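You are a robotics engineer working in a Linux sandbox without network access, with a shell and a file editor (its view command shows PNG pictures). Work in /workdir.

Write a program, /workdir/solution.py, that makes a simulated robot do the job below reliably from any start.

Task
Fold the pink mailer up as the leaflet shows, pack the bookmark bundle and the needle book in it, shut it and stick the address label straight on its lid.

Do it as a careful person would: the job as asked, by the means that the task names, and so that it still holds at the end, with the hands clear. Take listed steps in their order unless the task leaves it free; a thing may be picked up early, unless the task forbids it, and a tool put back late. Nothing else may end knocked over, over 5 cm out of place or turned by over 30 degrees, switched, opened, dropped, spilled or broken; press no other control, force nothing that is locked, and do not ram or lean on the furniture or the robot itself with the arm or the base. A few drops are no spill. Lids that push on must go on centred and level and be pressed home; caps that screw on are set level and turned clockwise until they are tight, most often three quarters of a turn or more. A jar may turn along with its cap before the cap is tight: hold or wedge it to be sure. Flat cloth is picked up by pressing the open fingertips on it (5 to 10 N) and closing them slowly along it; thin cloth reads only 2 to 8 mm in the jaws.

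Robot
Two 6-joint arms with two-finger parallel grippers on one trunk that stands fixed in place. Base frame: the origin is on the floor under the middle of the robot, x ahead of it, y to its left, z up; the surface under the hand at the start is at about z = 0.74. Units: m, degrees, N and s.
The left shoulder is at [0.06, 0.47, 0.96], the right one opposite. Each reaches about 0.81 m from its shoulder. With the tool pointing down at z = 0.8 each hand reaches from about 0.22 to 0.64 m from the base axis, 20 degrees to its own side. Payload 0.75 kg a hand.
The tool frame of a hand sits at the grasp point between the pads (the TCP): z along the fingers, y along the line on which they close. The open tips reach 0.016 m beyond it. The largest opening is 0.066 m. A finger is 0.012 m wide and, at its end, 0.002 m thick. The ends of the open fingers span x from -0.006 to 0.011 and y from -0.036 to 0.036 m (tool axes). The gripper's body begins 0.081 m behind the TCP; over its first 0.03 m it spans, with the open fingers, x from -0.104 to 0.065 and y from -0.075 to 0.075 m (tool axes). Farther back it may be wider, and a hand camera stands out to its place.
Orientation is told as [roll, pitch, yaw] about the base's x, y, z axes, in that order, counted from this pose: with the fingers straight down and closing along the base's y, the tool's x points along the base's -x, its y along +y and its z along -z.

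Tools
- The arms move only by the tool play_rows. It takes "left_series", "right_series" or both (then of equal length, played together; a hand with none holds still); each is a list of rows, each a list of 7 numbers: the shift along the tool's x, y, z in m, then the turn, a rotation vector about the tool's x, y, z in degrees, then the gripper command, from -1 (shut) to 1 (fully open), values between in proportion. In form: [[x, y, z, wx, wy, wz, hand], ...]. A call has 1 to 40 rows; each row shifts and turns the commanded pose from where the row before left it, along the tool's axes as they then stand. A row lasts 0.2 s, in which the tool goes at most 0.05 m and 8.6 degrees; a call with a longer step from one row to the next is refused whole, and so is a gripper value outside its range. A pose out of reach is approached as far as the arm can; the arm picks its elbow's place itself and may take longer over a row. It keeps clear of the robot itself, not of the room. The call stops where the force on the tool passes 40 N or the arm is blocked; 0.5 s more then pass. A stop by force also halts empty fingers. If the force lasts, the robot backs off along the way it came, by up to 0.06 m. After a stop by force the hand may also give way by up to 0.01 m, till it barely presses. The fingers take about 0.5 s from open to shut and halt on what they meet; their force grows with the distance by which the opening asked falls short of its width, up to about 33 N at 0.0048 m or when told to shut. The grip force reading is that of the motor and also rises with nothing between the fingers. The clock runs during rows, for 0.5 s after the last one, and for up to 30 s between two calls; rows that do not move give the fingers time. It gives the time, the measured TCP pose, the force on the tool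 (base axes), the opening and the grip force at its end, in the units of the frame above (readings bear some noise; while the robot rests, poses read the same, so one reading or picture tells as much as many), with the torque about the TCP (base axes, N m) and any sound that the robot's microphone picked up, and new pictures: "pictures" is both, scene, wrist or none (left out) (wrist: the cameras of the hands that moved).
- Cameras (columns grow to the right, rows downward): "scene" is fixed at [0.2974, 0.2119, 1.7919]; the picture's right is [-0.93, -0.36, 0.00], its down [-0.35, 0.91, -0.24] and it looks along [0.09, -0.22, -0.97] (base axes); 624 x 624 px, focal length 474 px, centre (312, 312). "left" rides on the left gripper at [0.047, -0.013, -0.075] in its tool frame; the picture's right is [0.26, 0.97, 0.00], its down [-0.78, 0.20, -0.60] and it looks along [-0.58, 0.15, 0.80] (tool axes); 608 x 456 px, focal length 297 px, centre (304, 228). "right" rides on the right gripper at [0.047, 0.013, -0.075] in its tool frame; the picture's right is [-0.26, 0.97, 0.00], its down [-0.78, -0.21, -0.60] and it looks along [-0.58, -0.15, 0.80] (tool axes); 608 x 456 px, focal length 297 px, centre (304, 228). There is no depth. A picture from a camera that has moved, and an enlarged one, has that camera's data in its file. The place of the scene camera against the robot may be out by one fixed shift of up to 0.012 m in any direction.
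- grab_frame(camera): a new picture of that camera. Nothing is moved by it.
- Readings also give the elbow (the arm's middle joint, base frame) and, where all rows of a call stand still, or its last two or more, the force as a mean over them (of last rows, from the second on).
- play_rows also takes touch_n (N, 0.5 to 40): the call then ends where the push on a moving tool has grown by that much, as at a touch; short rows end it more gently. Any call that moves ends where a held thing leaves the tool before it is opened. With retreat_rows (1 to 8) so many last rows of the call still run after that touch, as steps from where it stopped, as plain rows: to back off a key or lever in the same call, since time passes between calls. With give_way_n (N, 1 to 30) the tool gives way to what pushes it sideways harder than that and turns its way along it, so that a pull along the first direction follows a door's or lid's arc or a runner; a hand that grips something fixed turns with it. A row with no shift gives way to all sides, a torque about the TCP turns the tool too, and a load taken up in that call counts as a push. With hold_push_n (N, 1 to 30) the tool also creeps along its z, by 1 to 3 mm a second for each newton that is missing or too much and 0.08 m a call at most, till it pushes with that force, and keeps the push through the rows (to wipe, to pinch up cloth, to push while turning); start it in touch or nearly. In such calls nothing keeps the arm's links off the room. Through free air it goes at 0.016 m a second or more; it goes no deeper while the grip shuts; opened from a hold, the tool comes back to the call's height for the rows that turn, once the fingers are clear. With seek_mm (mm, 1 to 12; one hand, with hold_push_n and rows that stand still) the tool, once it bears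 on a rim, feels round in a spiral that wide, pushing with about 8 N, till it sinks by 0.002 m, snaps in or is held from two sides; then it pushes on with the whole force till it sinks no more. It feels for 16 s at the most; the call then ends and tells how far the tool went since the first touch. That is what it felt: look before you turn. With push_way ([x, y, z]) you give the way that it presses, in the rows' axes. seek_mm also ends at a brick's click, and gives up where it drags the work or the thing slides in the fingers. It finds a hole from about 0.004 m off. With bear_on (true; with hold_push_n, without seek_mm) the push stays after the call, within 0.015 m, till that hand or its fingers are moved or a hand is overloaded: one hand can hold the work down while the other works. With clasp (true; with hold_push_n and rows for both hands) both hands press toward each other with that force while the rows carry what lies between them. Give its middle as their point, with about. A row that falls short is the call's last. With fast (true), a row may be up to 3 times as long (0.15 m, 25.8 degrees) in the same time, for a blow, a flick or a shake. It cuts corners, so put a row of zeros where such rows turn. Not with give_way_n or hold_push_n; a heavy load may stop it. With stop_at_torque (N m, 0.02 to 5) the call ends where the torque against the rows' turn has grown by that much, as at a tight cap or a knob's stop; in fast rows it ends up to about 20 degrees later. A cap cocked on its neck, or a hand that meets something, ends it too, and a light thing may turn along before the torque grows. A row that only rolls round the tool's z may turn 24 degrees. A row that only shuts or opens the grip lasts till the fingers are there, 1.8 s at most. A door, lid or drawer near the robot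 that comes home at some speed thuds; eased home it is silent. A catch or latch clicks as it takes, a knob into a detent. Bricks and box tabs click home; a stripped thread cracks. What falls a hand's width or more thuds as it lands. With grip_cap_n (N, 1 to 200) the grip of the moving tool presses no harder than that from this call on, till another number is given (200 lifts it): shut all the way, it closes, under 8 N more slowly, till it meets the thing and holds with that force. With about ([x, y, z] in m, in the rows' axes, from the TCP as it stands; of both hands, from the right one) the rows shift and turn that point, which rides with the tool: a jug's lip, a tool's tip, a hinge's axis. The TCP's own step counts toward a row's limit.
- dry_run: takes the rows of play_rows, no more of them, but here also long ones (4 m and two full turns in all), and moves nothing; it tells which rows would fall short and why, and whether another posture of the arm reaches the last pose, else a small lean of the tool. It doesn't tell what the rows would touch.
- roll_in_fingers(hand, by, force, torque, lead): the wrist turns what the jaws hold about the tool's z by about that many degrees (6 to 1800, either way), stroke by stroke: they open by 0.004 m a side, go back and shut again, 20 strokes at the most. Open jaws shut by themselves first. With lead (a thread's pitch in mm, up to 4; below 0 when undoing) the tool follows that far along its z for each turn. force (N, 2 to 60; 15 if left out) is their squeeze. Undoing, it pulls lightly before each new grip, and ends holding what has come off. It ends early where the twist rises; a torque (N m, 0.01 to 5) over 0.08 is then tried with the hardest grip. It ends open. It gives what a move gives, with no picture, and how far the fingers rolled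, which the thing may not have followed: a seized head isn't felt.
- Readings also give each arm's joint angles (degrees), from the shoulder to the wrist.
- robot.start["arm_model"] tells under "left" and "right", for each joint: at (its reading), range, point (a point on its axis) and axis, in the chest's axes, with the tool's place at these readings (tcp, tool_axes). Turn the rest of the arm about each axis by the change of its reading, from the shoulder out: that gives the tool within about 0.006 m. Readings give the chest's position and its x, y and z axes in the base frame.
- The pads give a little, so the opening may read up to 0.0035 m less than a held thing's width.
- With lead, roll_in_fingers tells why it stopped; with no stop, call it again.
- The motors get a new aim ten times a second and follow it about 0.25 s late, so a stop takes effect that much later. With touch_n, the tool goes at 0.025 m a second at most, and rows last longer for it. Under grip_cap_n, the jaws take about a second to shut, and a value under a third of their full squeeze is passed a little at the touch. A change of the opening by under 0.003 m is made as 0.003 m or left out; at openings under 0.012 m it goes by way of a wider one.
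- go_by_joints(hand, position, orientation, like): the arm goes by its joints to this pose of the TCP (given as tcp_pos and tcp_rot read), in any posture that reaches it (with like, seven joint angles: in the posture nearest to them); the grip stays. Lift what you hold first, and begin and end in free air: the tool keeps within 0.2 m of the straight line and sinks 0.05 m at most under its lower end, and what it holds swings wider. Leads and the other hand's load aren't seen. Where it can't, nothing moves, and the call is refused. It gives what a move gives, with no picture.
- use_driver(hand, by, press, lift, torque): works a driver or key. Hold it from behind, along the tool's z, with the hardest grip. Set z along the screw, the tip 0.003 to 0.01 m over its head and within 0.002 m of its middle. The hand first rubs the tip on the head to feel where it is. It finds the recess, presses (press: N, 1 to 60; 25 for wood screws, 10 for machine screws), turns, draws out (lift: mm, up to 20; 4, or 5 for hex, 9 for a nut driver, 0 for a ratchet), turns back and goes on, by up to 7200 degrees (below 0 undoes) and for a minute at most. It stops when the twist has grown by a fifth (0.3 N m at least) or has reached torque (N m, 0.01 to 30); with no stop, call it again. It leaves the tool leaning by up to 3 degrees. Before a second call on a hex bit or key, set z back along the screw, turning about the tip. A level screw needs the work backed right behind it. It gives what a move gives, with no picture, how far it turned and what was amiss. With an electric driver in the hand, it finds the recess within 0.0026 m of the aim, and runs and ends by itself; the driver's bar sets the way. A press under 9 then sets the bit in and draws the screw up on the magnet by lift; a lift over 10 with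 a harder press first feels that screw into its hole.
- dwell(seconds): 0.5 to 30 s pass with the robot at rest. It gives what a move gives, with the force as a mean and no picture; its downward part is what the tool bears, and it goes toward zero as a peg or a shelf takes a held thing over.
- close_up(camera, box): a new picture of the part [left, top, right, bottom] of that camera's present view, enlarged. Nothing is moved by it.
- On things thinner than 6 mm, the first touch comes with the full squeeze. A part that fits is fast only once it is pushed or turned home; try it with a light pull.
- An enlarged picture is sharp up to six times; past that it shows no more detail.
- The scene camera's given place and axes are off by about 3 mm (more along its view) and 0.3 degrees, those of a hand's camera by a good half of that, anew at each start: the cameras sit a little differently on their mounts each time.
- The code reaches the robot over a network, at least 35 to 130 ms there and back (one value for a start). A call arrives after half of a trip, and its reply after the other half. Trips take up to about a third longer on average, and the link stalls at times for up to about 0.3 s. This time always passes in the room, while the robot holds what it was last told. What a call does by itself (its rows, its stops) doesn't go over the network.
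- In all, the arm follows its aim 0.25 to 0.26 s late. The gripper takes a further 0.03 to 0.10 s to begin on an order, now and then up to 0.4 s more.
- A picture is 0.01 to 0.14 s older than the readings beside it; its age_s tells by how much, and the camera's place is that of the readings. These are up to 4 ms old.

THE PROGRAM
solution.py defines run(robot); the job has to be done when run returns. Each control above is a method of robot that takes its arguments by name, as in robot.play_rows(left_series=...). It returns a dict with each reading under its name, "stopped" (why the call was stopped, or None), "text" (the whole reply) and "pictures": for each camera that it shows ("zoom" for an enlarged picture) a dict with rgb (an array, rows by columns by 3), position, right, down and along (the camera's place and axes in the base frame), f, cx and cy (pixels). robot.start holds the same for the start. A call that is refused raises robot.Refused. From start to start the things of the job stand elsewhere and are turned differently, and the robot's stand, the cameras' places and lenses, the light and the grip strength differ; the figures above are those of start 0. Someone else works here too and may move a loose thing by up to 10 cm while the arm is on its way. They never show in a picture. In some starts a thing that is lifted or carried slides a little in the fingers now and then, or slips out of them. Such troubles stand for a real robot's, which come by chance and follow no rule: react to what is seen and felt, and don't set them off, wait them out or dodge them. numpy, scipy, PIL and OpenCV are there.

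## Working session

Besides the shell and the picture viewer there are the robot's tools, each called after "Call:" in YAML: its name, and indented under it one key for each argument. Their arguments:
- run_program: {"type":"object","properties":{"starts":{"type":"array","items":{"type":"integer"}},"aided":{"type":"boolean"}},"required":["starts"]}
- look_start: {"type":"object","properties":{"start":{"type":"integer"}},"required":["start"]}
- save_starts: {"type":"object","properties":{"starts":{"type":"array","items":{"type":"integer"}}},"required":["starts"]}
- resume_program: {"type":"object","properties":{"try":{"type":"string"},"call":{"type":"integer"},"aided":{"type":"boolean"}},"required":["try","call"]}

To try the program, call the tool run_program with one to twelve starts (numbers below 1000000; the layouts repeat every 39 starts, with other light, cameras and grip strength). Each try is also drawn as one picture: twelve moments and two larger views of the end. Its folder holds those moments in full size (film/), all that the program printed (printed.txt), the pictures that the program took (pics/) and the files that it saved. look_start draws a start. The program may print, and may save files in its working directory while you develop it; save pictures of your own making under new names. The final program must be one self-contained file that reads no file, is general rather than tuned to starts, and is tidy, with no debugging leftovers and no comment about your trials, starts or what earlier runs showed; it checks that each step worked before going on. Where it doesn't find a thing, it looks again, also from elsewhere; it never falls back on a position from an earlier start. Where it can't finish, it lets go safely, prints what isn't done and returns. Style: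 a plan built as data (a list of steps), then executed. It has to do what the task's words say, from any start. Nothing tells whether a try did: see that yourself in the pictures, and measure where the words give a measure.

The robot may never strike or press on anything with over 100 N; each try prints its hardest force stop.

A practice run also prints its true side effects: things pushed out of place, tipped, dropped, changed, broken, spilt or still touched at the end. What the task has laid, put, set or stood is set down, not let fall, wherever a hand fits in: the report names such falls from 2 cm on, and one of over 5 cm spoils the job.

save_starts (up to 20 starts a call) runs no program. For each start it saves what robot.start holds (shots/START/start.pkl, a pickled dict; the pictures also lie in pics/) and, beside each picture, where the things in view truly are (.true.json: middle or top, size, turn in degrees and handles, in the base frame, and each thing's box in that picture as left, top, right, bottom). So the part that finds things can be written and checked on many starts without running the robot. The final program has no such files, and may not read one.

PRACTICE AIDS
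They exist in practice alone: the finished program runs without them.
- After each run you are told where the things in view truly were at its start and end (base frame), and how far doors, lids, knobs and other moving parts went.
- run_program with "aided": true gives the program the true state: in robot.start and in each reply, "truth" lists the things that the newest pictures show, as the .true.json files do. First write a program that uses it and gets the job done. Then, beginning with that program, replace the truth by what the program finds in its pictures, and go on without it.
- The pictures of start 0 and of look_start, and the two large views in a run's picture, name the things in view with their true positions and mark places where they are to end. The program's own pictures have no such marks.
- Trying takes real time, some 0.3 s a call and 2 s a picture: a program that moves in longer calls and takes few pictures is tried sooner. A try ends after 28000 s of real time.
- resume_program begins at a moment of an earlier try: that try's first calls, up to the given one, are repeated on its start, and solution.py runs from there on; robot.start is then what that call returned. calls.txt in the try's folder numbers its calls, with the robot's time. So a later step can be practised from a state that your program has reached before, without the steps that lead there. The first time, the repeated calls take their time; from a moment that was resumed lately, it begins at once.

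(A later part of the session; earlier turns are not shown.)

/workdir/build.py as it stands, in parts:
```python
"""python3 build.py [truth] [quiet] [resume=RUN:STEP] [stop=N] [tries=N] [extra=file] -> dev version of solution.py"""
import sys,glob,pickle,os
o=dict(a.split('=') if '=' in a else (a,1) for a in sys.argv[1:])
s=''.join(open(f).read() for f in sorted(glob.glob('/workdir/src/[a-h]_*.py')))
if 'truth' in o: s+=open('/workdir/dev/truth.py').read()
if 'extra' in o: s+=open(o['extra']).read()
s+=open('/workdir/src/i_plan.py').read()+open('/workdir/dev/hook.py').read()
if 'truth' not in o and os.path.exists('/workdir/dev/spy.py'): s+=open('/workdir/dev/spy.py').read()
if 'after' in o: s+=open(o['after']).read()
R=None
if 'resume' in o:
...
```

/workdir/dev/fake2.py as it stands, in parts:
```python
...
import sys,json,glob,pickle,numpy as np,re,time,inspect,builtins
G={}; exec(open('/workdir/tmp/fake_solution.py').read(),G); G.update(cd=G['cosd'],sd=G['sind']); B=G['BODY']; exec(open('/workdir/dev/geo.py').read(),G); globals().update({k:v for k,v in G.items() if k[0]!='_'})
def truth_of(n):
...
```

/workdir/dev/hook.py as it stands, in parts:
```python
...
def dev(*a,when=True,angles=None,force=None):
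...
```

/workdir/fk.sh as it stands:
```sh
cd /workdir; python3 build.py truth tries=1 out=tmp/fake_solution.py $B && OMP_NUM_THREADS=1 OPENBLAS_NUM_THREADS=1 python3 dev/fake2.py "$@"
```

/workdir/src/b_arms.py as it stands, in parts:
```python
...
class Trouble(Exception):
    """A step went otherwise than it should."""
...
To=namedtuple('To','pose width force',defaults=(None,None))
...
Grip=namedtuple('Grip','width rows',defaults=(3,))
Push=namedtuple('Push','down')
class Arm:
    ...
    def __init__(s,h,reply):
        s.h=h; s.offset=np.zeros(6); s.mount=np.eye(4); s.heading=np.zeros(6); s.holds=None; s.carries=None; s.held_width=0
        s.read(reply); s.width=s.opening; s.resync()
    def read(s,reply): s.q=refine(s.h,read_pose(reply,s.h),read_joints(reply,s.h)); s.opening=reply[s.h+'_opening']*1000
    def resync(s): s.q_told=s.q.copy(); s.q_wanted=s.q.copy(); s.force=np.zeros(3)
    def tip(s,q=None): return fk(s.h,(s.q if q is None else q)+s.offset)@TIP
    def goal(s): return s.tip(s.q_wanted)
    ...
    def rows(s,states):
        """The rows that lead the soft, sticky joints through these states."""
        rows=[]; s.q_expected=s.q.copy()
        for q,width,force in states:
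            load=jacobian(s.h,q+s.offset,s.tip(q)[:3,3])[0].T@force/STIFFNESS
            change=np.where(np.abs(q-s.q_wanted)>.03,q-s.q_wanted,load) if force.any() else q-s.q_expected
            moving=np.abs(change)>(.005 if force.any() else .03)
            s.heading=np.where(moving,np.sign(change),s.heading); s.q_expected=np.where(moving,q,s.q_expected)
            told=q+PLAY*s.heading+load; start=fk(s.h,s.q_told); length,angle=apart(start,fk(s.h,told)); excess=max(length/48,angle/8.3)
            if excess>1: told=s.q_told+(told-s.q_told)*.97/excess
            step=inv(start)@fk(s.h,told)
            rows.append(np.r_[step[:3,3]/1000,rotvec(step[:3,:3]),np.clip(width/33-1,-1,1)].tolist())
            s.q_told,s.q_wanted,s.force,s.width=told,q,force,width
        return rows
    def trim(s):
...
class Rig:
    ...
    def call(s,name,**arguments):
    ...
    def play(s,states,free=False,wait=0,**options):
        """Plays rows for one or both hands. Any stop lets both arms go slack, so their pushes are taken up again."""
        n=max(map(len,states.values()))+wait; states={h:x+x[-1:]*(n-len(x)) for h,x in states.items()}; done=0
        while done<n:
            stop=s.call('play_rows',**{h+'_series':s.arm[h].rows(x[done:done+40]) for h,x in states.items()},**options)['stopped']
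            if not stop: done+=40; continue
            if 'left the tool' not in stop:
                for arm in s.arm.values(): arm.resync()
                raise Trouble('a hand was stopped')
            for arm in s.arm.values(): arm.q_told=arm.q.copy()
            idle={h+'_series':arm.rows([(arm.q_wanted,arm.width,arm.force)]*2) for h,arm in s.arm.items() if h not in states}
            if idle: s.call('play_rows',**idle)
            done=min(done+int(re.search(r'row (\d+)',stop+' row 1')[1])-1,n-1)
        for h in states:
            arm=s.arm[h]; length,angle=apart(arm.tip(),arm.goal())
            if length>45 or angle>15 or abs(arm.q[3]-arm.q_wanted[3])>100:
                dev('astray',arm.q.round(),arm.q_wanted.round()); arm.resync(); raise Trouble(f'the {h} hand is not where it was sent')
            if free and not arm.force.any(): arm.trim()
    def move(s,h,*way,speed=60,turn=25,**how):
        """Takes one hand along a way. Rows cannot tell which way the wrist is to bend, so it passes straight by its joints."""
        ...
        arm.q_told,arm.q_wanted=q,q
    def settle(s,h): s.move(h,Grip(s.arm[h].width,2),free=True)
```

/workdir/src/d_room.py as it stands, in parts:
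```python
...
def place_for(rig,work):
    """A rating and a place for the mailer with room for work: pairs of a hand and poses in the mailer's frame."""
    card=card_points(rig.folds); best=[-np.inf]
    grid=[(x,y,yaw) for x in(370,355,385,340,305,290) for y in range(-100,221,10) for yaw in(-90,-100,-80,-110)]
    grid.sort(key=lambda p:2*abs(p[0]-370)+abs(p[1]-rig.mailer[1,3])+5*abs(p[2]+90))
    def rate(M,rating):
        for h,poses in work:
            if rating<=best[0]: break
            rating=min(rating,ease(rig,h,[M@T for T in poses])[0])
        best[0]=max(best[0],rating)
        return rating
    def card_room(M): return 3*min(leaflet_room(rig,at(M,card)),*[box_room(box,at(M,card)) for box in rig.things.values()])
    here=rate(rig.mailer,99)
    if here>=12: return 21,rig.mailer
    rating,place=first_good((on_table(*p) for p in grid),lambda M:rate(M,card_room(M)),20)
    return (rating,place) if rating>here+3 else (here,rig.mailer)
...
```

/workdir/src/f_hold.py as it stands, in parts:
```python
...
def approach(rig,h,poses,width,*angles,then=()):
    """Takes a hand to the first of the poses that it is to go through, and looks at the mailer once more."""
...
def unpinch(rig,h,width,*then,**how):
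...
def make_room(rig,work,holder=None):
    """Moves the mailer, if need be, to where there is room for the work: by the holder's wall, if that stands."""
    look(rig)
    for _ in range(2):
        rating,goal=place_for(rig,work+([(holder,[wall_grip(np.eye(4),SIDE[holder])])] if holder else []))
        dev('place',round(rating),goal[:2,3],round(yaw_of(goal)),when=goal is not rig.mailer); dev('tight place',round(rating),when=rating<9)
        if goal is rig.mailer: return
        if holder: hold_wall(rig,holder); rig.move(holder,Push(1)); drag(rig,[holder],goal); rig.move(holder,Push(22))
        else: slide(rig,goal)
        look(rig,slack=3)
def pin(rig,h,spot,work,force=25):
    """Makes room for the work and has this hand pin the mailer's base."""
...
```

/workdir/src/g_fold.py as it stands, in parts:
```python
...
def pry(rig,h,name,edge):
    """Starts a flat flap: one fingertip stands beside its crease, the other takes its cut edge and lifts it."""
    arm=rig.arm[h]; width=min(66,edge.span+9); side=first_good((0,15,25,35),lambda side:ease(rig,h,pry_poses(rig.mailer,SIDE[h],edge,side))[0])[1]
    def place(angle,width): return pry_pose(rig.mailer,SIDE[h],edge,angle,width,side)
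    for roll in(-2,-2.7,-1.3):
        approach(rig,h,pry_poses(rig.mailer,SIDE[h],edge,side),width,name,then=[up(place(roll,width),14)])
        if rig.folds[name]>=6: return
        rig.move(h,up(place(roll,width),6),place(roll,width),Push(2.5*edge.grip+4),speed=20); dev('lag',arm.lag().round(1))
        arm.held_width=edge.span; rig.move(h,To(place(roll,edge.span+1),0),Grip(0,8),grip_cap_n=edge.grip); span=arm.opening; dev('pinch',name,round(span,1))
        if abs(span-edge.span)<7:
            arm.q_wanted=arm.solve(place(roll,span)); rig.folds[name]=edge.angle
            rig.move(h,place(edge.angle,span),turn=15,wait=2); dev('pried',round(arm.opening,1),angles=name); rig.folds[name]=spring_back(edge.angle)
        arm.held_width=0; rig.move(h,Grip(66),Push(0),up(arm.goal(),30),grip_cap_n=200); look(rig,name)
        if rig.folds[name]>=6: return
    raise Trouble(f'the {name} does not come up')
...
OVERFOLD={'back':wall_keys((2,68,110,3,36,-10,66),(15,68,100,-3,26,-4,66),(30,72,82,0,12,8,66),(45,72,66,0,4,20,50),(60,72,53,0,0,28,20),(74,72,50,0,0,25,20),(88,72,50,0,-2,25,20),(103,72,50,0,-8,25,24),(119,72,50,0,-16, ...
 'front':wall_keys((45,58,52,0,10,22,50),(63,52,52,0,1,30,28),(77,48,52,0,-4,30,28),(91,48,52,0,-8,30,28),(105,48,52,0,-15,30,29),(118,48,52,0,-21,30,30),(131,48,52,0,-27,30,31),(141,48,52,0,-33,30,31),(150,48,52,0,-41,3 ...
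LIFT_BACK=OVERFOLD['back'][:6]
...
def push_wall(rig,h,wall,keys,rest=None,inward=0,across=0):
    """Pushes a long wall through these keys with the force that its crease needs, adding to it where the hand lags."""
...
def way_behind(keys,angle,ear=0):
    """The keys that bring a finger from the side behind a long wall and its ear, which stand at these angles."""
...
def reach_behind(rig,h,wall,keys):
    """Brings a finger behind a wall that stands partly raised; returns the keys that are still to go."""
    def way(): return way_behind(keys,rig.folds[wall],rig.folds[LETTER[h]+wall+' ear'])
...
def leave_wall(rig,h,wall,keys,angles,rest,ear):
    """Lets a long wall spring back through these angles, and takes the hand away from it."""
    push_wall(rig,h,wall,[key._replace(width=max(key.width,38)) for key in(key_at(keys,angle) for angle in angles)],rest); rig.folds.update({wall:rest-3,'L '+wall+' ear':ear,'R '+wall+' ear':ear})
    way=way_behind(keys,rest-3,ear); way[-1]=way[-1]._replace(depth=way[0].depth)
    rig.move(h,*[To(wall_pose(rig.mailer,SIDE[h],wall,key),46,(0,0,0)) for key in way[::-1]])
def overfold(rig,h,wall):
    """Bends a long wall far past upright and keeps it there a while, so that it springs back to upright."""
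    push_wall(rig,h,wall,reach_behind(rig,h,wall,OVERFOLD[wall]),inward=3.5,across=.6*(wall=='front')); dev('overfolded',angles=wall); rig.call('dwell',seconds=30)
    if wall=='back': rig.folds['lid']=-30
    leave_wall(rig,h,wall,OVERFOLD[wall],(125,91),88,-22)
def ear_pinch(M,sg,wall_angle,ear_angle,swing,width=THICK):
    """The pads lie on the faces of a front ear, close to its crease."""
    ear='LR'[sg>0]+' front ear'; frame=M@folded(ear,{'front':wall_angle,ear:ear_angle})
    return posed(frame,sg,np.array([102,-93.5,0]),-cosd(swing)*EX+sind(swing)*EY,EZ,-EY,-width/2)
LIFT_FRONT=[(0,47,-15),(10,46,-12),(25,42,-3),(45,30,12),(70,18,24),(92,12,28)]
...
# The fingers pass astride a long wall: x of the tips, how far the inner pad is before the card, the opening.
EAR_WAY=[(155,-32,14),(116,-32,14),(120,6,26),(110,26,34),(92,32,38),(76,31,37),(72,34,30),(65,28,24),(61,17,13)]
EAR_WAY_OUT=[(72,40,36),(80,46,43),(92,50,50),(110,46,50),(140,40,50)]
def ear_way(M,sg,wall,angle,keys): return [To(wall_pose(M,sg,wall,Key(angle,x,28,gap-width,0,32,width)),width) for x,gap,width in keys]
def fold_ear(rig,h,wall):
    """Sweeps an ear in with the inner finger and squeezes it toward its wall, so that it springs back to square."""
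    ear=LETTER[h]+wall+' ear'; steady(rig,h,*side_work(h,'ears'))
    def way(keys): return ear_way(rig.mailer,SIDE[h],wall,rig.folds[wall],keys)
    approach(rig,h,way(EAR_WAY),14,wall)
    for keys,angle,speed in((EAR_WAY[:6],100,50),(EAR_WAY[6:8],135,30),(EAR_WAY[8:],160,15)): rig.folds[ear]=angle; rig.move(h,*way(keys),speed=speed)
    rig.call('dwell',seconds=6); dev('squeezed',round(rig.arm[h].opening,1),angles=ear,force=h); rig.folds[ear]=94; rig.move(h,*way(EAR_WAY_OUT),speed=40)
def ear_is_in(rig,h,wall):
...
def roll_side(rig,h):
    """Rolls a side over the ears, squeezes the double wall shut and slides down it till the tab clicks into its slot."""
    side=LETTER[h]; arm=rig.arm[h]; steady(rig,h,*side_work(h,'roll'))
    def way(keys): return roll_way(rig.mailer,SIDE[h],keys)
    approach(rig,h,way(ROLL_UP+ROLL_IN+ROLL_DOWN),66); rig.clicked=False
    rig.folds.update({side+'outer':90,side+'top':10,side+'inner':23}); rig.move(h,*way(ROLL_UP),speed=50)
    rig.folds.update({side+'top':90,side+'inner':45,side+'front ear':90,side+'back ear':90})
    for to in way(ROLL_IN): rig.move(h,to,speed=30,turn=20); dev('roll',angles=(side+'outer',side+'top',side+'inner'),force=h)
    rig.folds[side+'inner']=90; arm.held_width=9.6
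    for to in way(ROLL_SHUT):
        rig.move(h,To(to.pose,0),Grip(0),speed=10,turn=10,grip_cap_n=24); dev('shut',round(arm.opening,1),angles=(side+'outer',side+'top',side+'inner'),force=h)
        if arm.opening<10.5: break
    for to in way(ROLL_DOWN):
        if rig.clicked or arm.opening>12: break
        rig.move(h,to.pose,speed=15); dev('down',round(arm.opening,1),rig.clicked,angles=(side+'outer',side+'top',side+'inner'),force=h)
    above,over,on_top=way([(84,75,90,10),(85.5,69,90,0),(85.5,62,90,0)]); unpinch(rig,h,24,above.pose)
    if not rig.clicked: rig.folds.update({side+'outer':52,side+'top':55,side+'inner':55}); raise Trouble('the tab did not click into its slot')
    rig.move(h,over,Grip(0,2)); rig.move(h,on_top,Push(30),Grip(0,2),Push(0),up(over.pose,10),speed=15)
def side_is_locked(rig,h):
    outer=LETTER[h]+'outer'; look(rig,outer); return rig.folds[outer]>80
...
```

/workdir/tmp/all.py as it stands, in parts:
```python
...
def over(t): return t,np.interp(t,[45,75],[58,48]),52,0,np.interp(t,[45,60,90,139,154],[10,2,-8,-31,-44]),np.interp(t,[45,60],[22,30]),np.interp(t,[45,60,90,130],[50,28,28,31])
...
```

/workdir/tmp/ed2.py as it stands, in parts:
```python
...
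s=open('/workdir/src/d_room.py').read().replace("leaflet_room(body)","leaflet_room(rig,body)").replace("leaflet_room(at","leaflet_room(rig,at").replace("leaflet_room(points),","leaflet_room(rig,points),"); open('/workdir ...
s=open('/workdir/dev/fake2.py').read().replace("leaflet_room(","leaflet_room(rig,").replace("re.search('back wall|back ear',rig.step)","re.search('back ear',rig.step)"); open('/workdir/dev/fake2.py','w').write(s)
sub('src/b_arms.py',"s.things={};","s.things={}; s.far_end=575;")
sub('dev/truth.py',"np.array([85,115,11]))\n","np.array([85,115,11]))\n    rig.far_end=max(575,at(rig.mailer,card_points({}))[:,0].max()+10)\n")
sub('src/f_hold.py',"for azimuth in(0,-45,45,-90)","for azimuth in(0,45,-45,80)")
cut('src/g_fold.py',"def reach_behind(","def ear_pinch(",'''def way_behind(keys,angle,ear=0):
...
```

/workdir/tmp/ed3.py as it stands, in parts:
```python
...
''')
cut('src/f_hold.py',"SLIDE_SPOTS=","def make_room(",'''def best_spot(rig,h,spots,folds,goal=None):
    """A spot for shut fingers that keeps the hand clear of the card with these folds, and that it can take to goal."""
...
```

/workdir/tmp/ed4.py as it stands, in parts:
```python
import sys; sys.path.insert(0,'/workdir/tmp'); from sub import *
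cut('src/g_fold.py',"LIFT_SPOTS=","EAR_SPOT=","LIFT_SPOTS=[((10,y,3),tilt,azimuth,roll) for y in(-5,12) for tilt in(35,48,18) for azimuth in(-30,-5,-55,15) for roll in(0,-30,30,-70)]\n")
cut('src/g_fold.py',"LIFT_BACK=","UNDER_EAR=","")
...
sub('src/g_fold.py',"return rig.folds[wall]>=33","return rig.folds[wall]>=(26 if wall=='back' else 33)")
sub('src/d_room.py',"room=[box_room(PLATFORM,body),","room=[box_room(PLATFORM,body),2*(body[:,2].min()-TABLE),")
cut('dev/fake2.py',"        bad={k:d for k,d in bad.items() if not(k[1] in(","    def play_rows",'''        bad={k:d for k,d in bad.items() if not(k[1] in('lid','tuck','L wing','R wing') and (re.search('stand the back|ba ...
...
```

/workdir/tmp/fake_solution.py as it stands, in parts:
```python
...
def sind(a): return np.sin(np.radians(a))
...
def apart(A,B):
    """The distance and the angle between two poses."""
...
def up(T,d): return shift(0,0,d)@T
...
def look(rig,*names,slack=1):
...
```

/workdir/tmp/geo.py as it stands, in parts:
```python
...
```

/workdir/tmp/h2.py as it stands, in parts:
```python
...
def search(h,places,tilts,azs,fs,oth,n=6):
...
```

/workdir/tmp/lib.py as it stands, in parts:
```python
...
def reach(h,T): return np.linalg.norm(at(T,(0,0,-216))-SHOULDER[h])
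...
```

```bash
cd /workdir; cat > tmp/ed1.py <<'EOF'
import sys; sys.path.insert(0,'/workdir/tmp'); from sub import *
sub('src/b_arms.py',"rows=[]; s.q_expected=s.q.copy()","rows=[]; s.q_expected=s.q.copy(); s.told=[]")
sub('src/b_arms.py',"            s.q_told,s.q_wanted,s.force,s.width=told,q,force,width\n","            s.q_told,s.q_wanted,s.force,s.width=told,q,force,width; s.told.append(told)\n")
sub('src/b_arms.py',"s.carries=None; s.held_width=0\n","s.carries=None; s.held_width=0; s.told=[]; s.q_expected=None\n")
cut('src/b_arms.py',"        n=max(map(len,states.values()))+wait","        for h in states:\n            arm=s.arm[h]; length",'''        n=max(map(len,states.values()))+wait; states={h:x+x[-1:]*(n-len(x)) for h,x in states.items()}; done=breaks=0
        while done<n:
            reply=s.call('play_rows',**{h+'_series':s.arm[h].rows(x[done:done+40]) for h,x in states.items()},**options)
            stop,short=reply['stopped'],re.search(r'out of reach.*?row (\\d+)',reply['text'])
            if not stop and not short: done+=40; continue
            breaks+=1
            if breaks>6 or (stop and 'left the tool' not in stop):
                for arm in s.arm.values(): arm.resync()
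                raise Trouble('a hand was stopped')
            if stop:
                for arm in s.arm.values(): arm.q_told=arm.q.copy()
                idle={h+'_series':arm.rows([(arm.q_wanted,arm.width,arm.force)]*2) for h,arm in s.arm.items() if h not in states}
                if idle: s.call('play_rows',**idle)
                done=min(done+int(re.search(r'row (\\d+)',stop+' row 1')[1])-1,n-1)
            else:
                for h in states: s.arm[h].q_told=s.arm[h].told[int(short[1])-1]
                done+=int(short[1])
''')
cut('src/b_arms.py',"    def settle(s,h)",None,'''    def settle(s,h):
        """Brings a free hand to rest where it is wanted."""
        arm=s.arm[h]
        for _ in range(4):
            s.move(h,Grip(arm.width,2),free=True); length,angle=apart(arm.tip(),arm.goal())
            if length<3 and angle<1: return
        dev('unsettled',h,round(length),round(angle,1))
        if length>10: raise Trouble(f'something is in the way of the {h} hand')
''')
sub('src/g_fold.py',"rig.move(h,Grip(66),Push(0),up(arm.goal(),30),grip_cap_n=200); look(rig,name)","rig.move(h,To(arm.goal(),66,.85*arm.force),Push(0),up(arm.goal(),30),grip_cap_n=200); look(rig,name,slack=3)")
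cut('src/g_fold.py',"def overfold(rig,h,wall):","def ear_pinch",'''def overfold(rig,h,wall):
    """Bends a long wall far past upright and keeps it there a while, so that it springs back to upright."""
    keys=reach_behind(rig,h,wall,OVERFOLD[wall]); how=dict(inward=3.5,across=.6*(wall=='front'))
    if wall=='back': push_wall(rig,h,wall,keys,**how); rig.folds['lid']=-30
    else:
        for low,high in((0,120),(120,135),(135,144),(144,180)): push_wall(rig,h,wall,[key for key in keys if low<key.angle<=high],**how); look(rig,slack=3)
    dev('overfolded',angles=wall); rig.call('dwell',seconds=30); dev('held',angles=wall)
    leave_wall(rig,h,wall,OVERFOLD[wall],(125,91),88,-22)
''')
sub('src/g_fold.py',"(141,48,52,0,-33,30,31),(150,48,52,0,-41,30,31),(154,48,52,0,-44,30,31),(154.1,48,52,0,-44,30,31))}","(141,48,52,0,-33,30,31),(147,48,52,0,-38,30,31),(148,48,52,0,-39,30,31),(148.1,48,52,0,-39,30,31))}")
sub('src/g_fold.py',"    way=way_behind(keys,rest-3,ear); way[-1]","    look(rig,slack=3); way=way_behind(keys,rest-3,ear); way[-1]")
cut('src/g_fold.py',"EAR_WAY=[","EAR_WAY_OUT",'EAR_WAY=[(155,-32,14),(116,-32,14),(120,6,26),(110,26,34),(92,32,38),(76,31,37),(72,34,30),(65,28,24),(61,17,13)]\n')
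cut('src/g_fold.py',"    approach(rig,h,way(EAR_WAY),14,wall)","    rig.call('dwell',seconds=6)",'''    def way_behind_ear(): gap=min(-24,47*sind(rig.folds[ear])-14); return [(x,gap,width) for x,_,width in EAR_WAY[:2]]
    look(rig,wall,ear); approach(rig,h,way(way_behind_ear()+EAR_WAY[2:]),14,wall,ear)
    for keys,angle,speed in((way_behind_ear()+EAR_WAY[2:6],100,50),(EAR_WAY[6:8],135,30),(EAR_WAY[8:],160,15)): rig.folds[ear]=angle; rig.move(h,*way(keys),speed=speed)
''')
cut('src/g_fold.py',"    above,over,on_top=way(","def side_is_locked",'''    above,over,on_top=way([(84,75,90,10),(85.5,69,90,0),(85.5,62,90,0)]); doubled=arm.opening<12; unpinch(rig,h,24,above.pose)
    if doubled: rig.move(h,over,Grip(0,2)); rig.move(h,on_top,Push(30),Grip(0,2),Push(0),up(over.pose,10),speed=15); dev('pressed',rig.clicked,angles=(side+'outer',side+'top',side+'inner'))
    else: rig.folds.update({side+'outer':52,side+'top':55,side+'inner':55})
''')
sub('src/d_room.py',"    if here>=12: return 21,rig.mailer","    if here>=10: return 21,rig.mailer")
sub('src/f_hold.py',"        look(rig,slack=3)\ndef pin","        look(rig,slack=4); length,angle=apart(goal,rig.mailer)\n        if length<8 and angle<3: return\ndef pin")
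EOF
python3 tmp/ed1.py; grep -n "front wall\|push" runs/075_start24/log.txt | sed -n '20,42p' | cut -c1-150; grep -n "overfolded" runs/07[35]_*/log.txt
```

```text
64:140 173 push 150 5.1 lag[-4 -9 -2] F[ 4  1 16]
65:141 174 push 157 7.0 lag[-4 -9 -4] F[ 7  2 24]
66:142 175 push 158 7.0 lag[-4 -9 -4] F[-9 18 15]
68:145 209 push 125 -3.0 lag[-1  7  8] F[-5 10 -7]
69:146 212 push 91 -1.2 lag[-2 -5  0] F[ 4 -4  4]
71:150 215 == 3 raise the front wall
91:202 288 == 4 stand the front wall up
95:216 308 push 45 -2.8 lag[ 0 -5 -2] F[  0  -4 -11]
96:217 310 push 63 -3.0 lag[ 1 -2  1] F[  0   1 -12]
97:218 312 push 77 -3.0 lag[ 0 -1  1] F[-3 -6 -9]
98:219 314 push 91 -3.0 lag[-2 -1  1] F[-4 -9  6]
99:220 315 push 105 -1.7 lag[-3  2  1] F[ -3 -11   6]
100:221 316 push 118 0.1 lag[-4  3  0] F[ -4 -12  10]
101:222 318 push 131 3.4 lag[-7  1 -5] F[ -4 -10  19]
102:223 320 push 141 -1.5 lag[-2 -4  3] F[ 1 -4 10]
103:224 322 push 150 -3.0 lag[-1 -2  2] F[-5 -9 14]
104:225 323 push 154 -3.0 lag[ 0 -2  3] F[-5 -9 15]
105:226 324 push 154.1 -3.0 lag[ 0 -2  3] F[-3 -8 15]
107:229 357 push 125 -3.0 lag[ 7 -3  8] F[ 1 -1  2]
108:230 360 push 91 -0.4 lag[-1  4  3] F[ 3  6 -9]
runs/073_start24/log.txt:35:76 98 overfolded back=148
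runs/073_start24/log.txt:68:156 245 overfolded front=153
runs/073_start3/log.txt:48:92 114 overfolded back=138
runs/075_start10/log.txt:69:149 200 overfolded back=148
runs/075_start10/log.txt:128:278 392 overfolded front=145
runs/075_start10/log.txt:142:300 447 overfolded front=159
runs/075_start17/log.txt:68:145 184 overfolded back=149
runs/075_start17/log.txt:107:230 333 overfolded front=150
runs/075_start2/log.txt:88:183 225 overfolded back=150
runs/075_start2/log.txt:158:343 468 overfolded front=152
runs/075_start24/log.txt:67:143 175 overfolded back=148
runs/075_start24/log.txt:106:227 324 overfolded front=151
runs/075_start3/log.txt:75:160 193 overfolded back=147
runs/075_start3/log.txt:129:278 377 overfolded front=151
runs/075_start33/log.txt:79:167 216 overfolded back=149
runs/075_start33/log.txt:127:272 394 overfolded front=149
runs/075_start33/log.txt:141:294 449 overfolded front=158
```

```bash
cd /workdir; python3 - <<'EOF'
import sys; sys.path.insert(0,'/workdir/tmp'); from sub import *
sub('src/g_fold.py',"(147,48,52,0,-38,30,31),(148,48,52,0,-39,30,31),(148.1,48,52,0,-39,30,31))}","(146,48,52,0,-37,30,31),(146.1,48,52,0,-37,30,31))}")
EOF
cat dev/fake2.py | head -60; time sh fk.sh 10 36 5 12 21 28 2>&1 | cut -c1-220 | tail -30
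```

```text
"""offline stand-in: python3 dev/fake2.py START... [-v] [-n] (tmp/fake_solution.py; checks reach, joints, clearances)"""
import sys,json,glob,pickle,numpy as np,re,time,inspect,builtins
G={}; exec(open('/workdir/tmp/fake_solution.py').read(),G); G.update(cd=G['cosd'],sd=G['sind']); B=G['BODY']; exec(open('/workdir/dev/geo.py').read(),G); globals().update({k:v for k,v in G.items() if k[0]!='_'})
def truth_of(n):
    t={}
    for f in glob.glob(f'/workdir/shots/{n%39}/pics/*.true.json'): t.update({x['name']:x for x in json.load(open(f))['things']})
    return list(t.values())
class Fake:
    Refused=ZeroDivisionError
    def __init__(s,n):
        s.n=n; s.start=pickle.load(open(f'/workdir/shots/{n%39}/start.pkl','rb')); s.start['truth']=truth_of(n); s.r=dict(s.start,pictures={}); s.rows=0; s.folds={}; s.M=None; s.out=[]; s.worst={}
    def note(s,line):
        if '-n' in sys.argv or re.match('TROUBLE|NOT|tight',line): s.out.append(f'  {G["RIG"].step[:22]}: {line}')
    def watch(s,rig,steps):
        o=[]; worst={}; new=dict(rig.folds); M=rig.mailer; n=max(map(len,steps.values()))
        for i in sorted(set(list(range(0,n,3))+[n-1])):
            t=(i+1)/n; st={h:(steps[h][min(i,len(steps[h])-1)][:2] if h in steps else (rig.arm[h].q_wanted,rig.arm[h].width)) for h in HANDS}
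            st={h:(q+rig.arm[h].offset,max(w,rig.arm[h].held_width)) for h,(q,w) in st.items()}
            f={k:s.folds.get(k,0)*(1-t)+v*t for k,v in new.items()}; Mt=between(s.M,M,t) if s.M is not None else M
            c=clearances(st,Mt,f,rig.things); P=at(Mt,card_points(f)); c.update({('card',k):box_room(b,P) for k,b in rig.things.items()}); c['card','leaflet']=leaflet_room(rig,P) if new['back']>59 else 99
            for h in HANDS: c[h[0]+'.hand','leaflet']=leaflet_room(rig,arm_points(h,*st[h]))
            for k,d in c.items(): worst[k]=min(worst.get(k,99),d)
        s.folds=new; s.M=M
        for h,p in steps.items():
            Q=np.array([x[0] for x in p]); m=np.abs(Q[:,4]).min()
            if m<9 and not any(f.function in('travel','survey') for f in inspect.stack(0)[:5]): o.append(h[0]+f' SING{m:.0f}')
        card=lambda k:k[1] in PANELS
        lim=lambda k:-99 if card(k) and '-c' not in sys.argv and re.search('tip|fing',k[0]) else -4.6 if 'tip' in k[0] and not k[1].startswith('r.') else -1.9 if 'fing' in k[0] and not k[1].startswith('r.') else 10 if k[1]=='robot' or k[1].startswith('r.') else 0 if card(k) or k[1]=='leaflet' else 3
        bad={k:d for k,d in worst.items() if d<lim(k) and not(k[1]=='tray' and 'pack' in rig.step and re.search('tip|fing',k[0])) and not(k[1]=='feeder' and 'peel' in rig.step and re.search('tip|fing',k[0]))}
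        bad={k:d for k,d in bad.items() if not(k[1] in('lid','tuck','L wing','R wing') and (re.search('stand the back|back ear',rig.step) and 'push_wall' in [f.function for f in inspect.stack(0)] or 'back ear' in rig.step or 'stand the front' in rig.step and d>-4))}
        tag='/'.join(f.function for f in inspect.stack(0)[2:] if f.function not in('play','move','settle','attempt','carry_out','run','<module>','one','_play') and f.filename=='<string>')
        if '-v' in sys.argv and (bad or o): s.out.append(' '.join(['  ',rig.step[:22]+':',tag,str(n),*o,*[f'{a}/{b}:{d:.0f}' for (a,b),d in bad.items()]]))
        for k,d in [*bad.items(),*[((x[:6],''),0) for x in o]]:
            w=s.worst.setdefault(rig.step[:22],{})
            if d<w.get(k,(99,))[0]: w[k]=(d,tag.split('/')[-2] if '/' in tag else '')
    def play_rows(s,**k):
        text=''; rig=G['RIG']
        for h in HANDS:
            if h+'_series' in k:
                a=rig.arm[h]; T=fk(h,a.q_expected); sg=-1 if h=='left' else 1; rows=len(k[h+'_series'])
                s.r[h+'_tcp_pos']=T[:3,3]/1000; s.r[h+'_tcp_rot']=Rotation.from_matrix(T[:3,:3]@DOWN).as_euler('xyz',degrees=True)
                s.r[h+'_joint angles']=np.insert(a.q_expected*[sg,1,1,sg,1,sg],2,0); s.r[h+'_opening']=max(a.width,a.held_width)/1000
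                if a.held_width==9.6 and a.goal()[2,3]<TABLE+16: text='click'
        s.rows+=rows+2.5
        return dict(s.r,text=text,stopped=None)
    def go_by_joints(s,hand,like,**k):
        a=G['RIG'].arm[hand]; sg=SIDE[hand]; a.q_expected=np.delete(like,2)*[sg,1,1,sg,1,sg]; s.flips+=1; return s.play_rows(**{hand+'_series':[0]*5})
    flips=0
    def dwell(s,seconds): s.rows+=5*seconds; return dict(s.r,text='',stopped=None)
G['FAKE']=True; _play=Rig.play
def play(rig,states,**k): rig.robot.watch(rig,states); _play(rig,states,**k)
if '-f' not in sys.argv: Rig.play=play
def one(n):
    f=Fake(n); t=time.time(); G['print']=lambda *a:f.out.append(' '.join(map(str,a))) if a[0]=='FAILED' else None; G['run'](f)
    return '\n'.join([f'{n}: sim {f.rows/5:.0f}s flips {f.flips}']+f.out+[f'   {k}: '+' '.join(f'{a}/{b}:{d:.0f}({t})' for (a,b),(d,t) in w.items()) for k,w in f.worst.items()])
if __name__=='__main__':
    from multiprocessing import Pool
    starts=[int(a) for a in sys.argv[1:] if a.isdigit()] or range(39)
    with Pool(2) as p:
        for o in p.imap(one,starts): print(o,flush=True)
  roll the left side in : NOTE 3 click
  roll the right side in: NOTE 3 click
   roll the right side in: l.rail/r.rail:2()
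36: sim 943s flips 12
  raise the back wall: tight spot left 5 ((120, 0, 3), 42, 80, 90)
  fold the left front ea: tight place 9
  fold the left front ea: tight way right 0
  roll the left side in : NOTE 3 click
  roll the right side in: NOTE 3 click
   fold the left front ea: r.rail/feeder:-1(steady)
   roll the right side in: l.rail/r.rail:2()
5: sim 937s flips 8
  raise the front wall: tight way right -7
  roll the left side in : NOTE 3 click
  roll the right side in: NOTE 3 click
   stand the back wall up: card/tray:1(pin)
   roll the right side in: l.rail/r.rail:2()
12: sim 933s flips 12
  roll the left side in : NOTE 3 click
  roll the right side in: NOTE 3 click
   roll the right side in: l.rail/r.rail:2()
   pack the needle book: l.hand/leaflet:-2()
21: sim 949s flips 10
  roll the left side in : NOTE 3 click
  roll the right side in: NOTE 3 click
   roll the right side in: l.rail/r.rail:2()
28: sim 947s flips 10
  roll the left side in : NOTE 3 click
  roll the right side in: NOTE 3 click
   roll the right side in: l.rail/r.rail:2()
real	2m29.584s
user	4m52.438s
sys	0m0.282s
```

```bash
cd /workdir; sed -i "s/text='click'/text='heard: click'/" dev/fake2.py; sed -i "s/'TROUBLE|NOT|tight'/'TROUBLE|NOT |tight'/" dev/fake2.py; python3 build.py truth tries=2
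```

```text
(no output)
```

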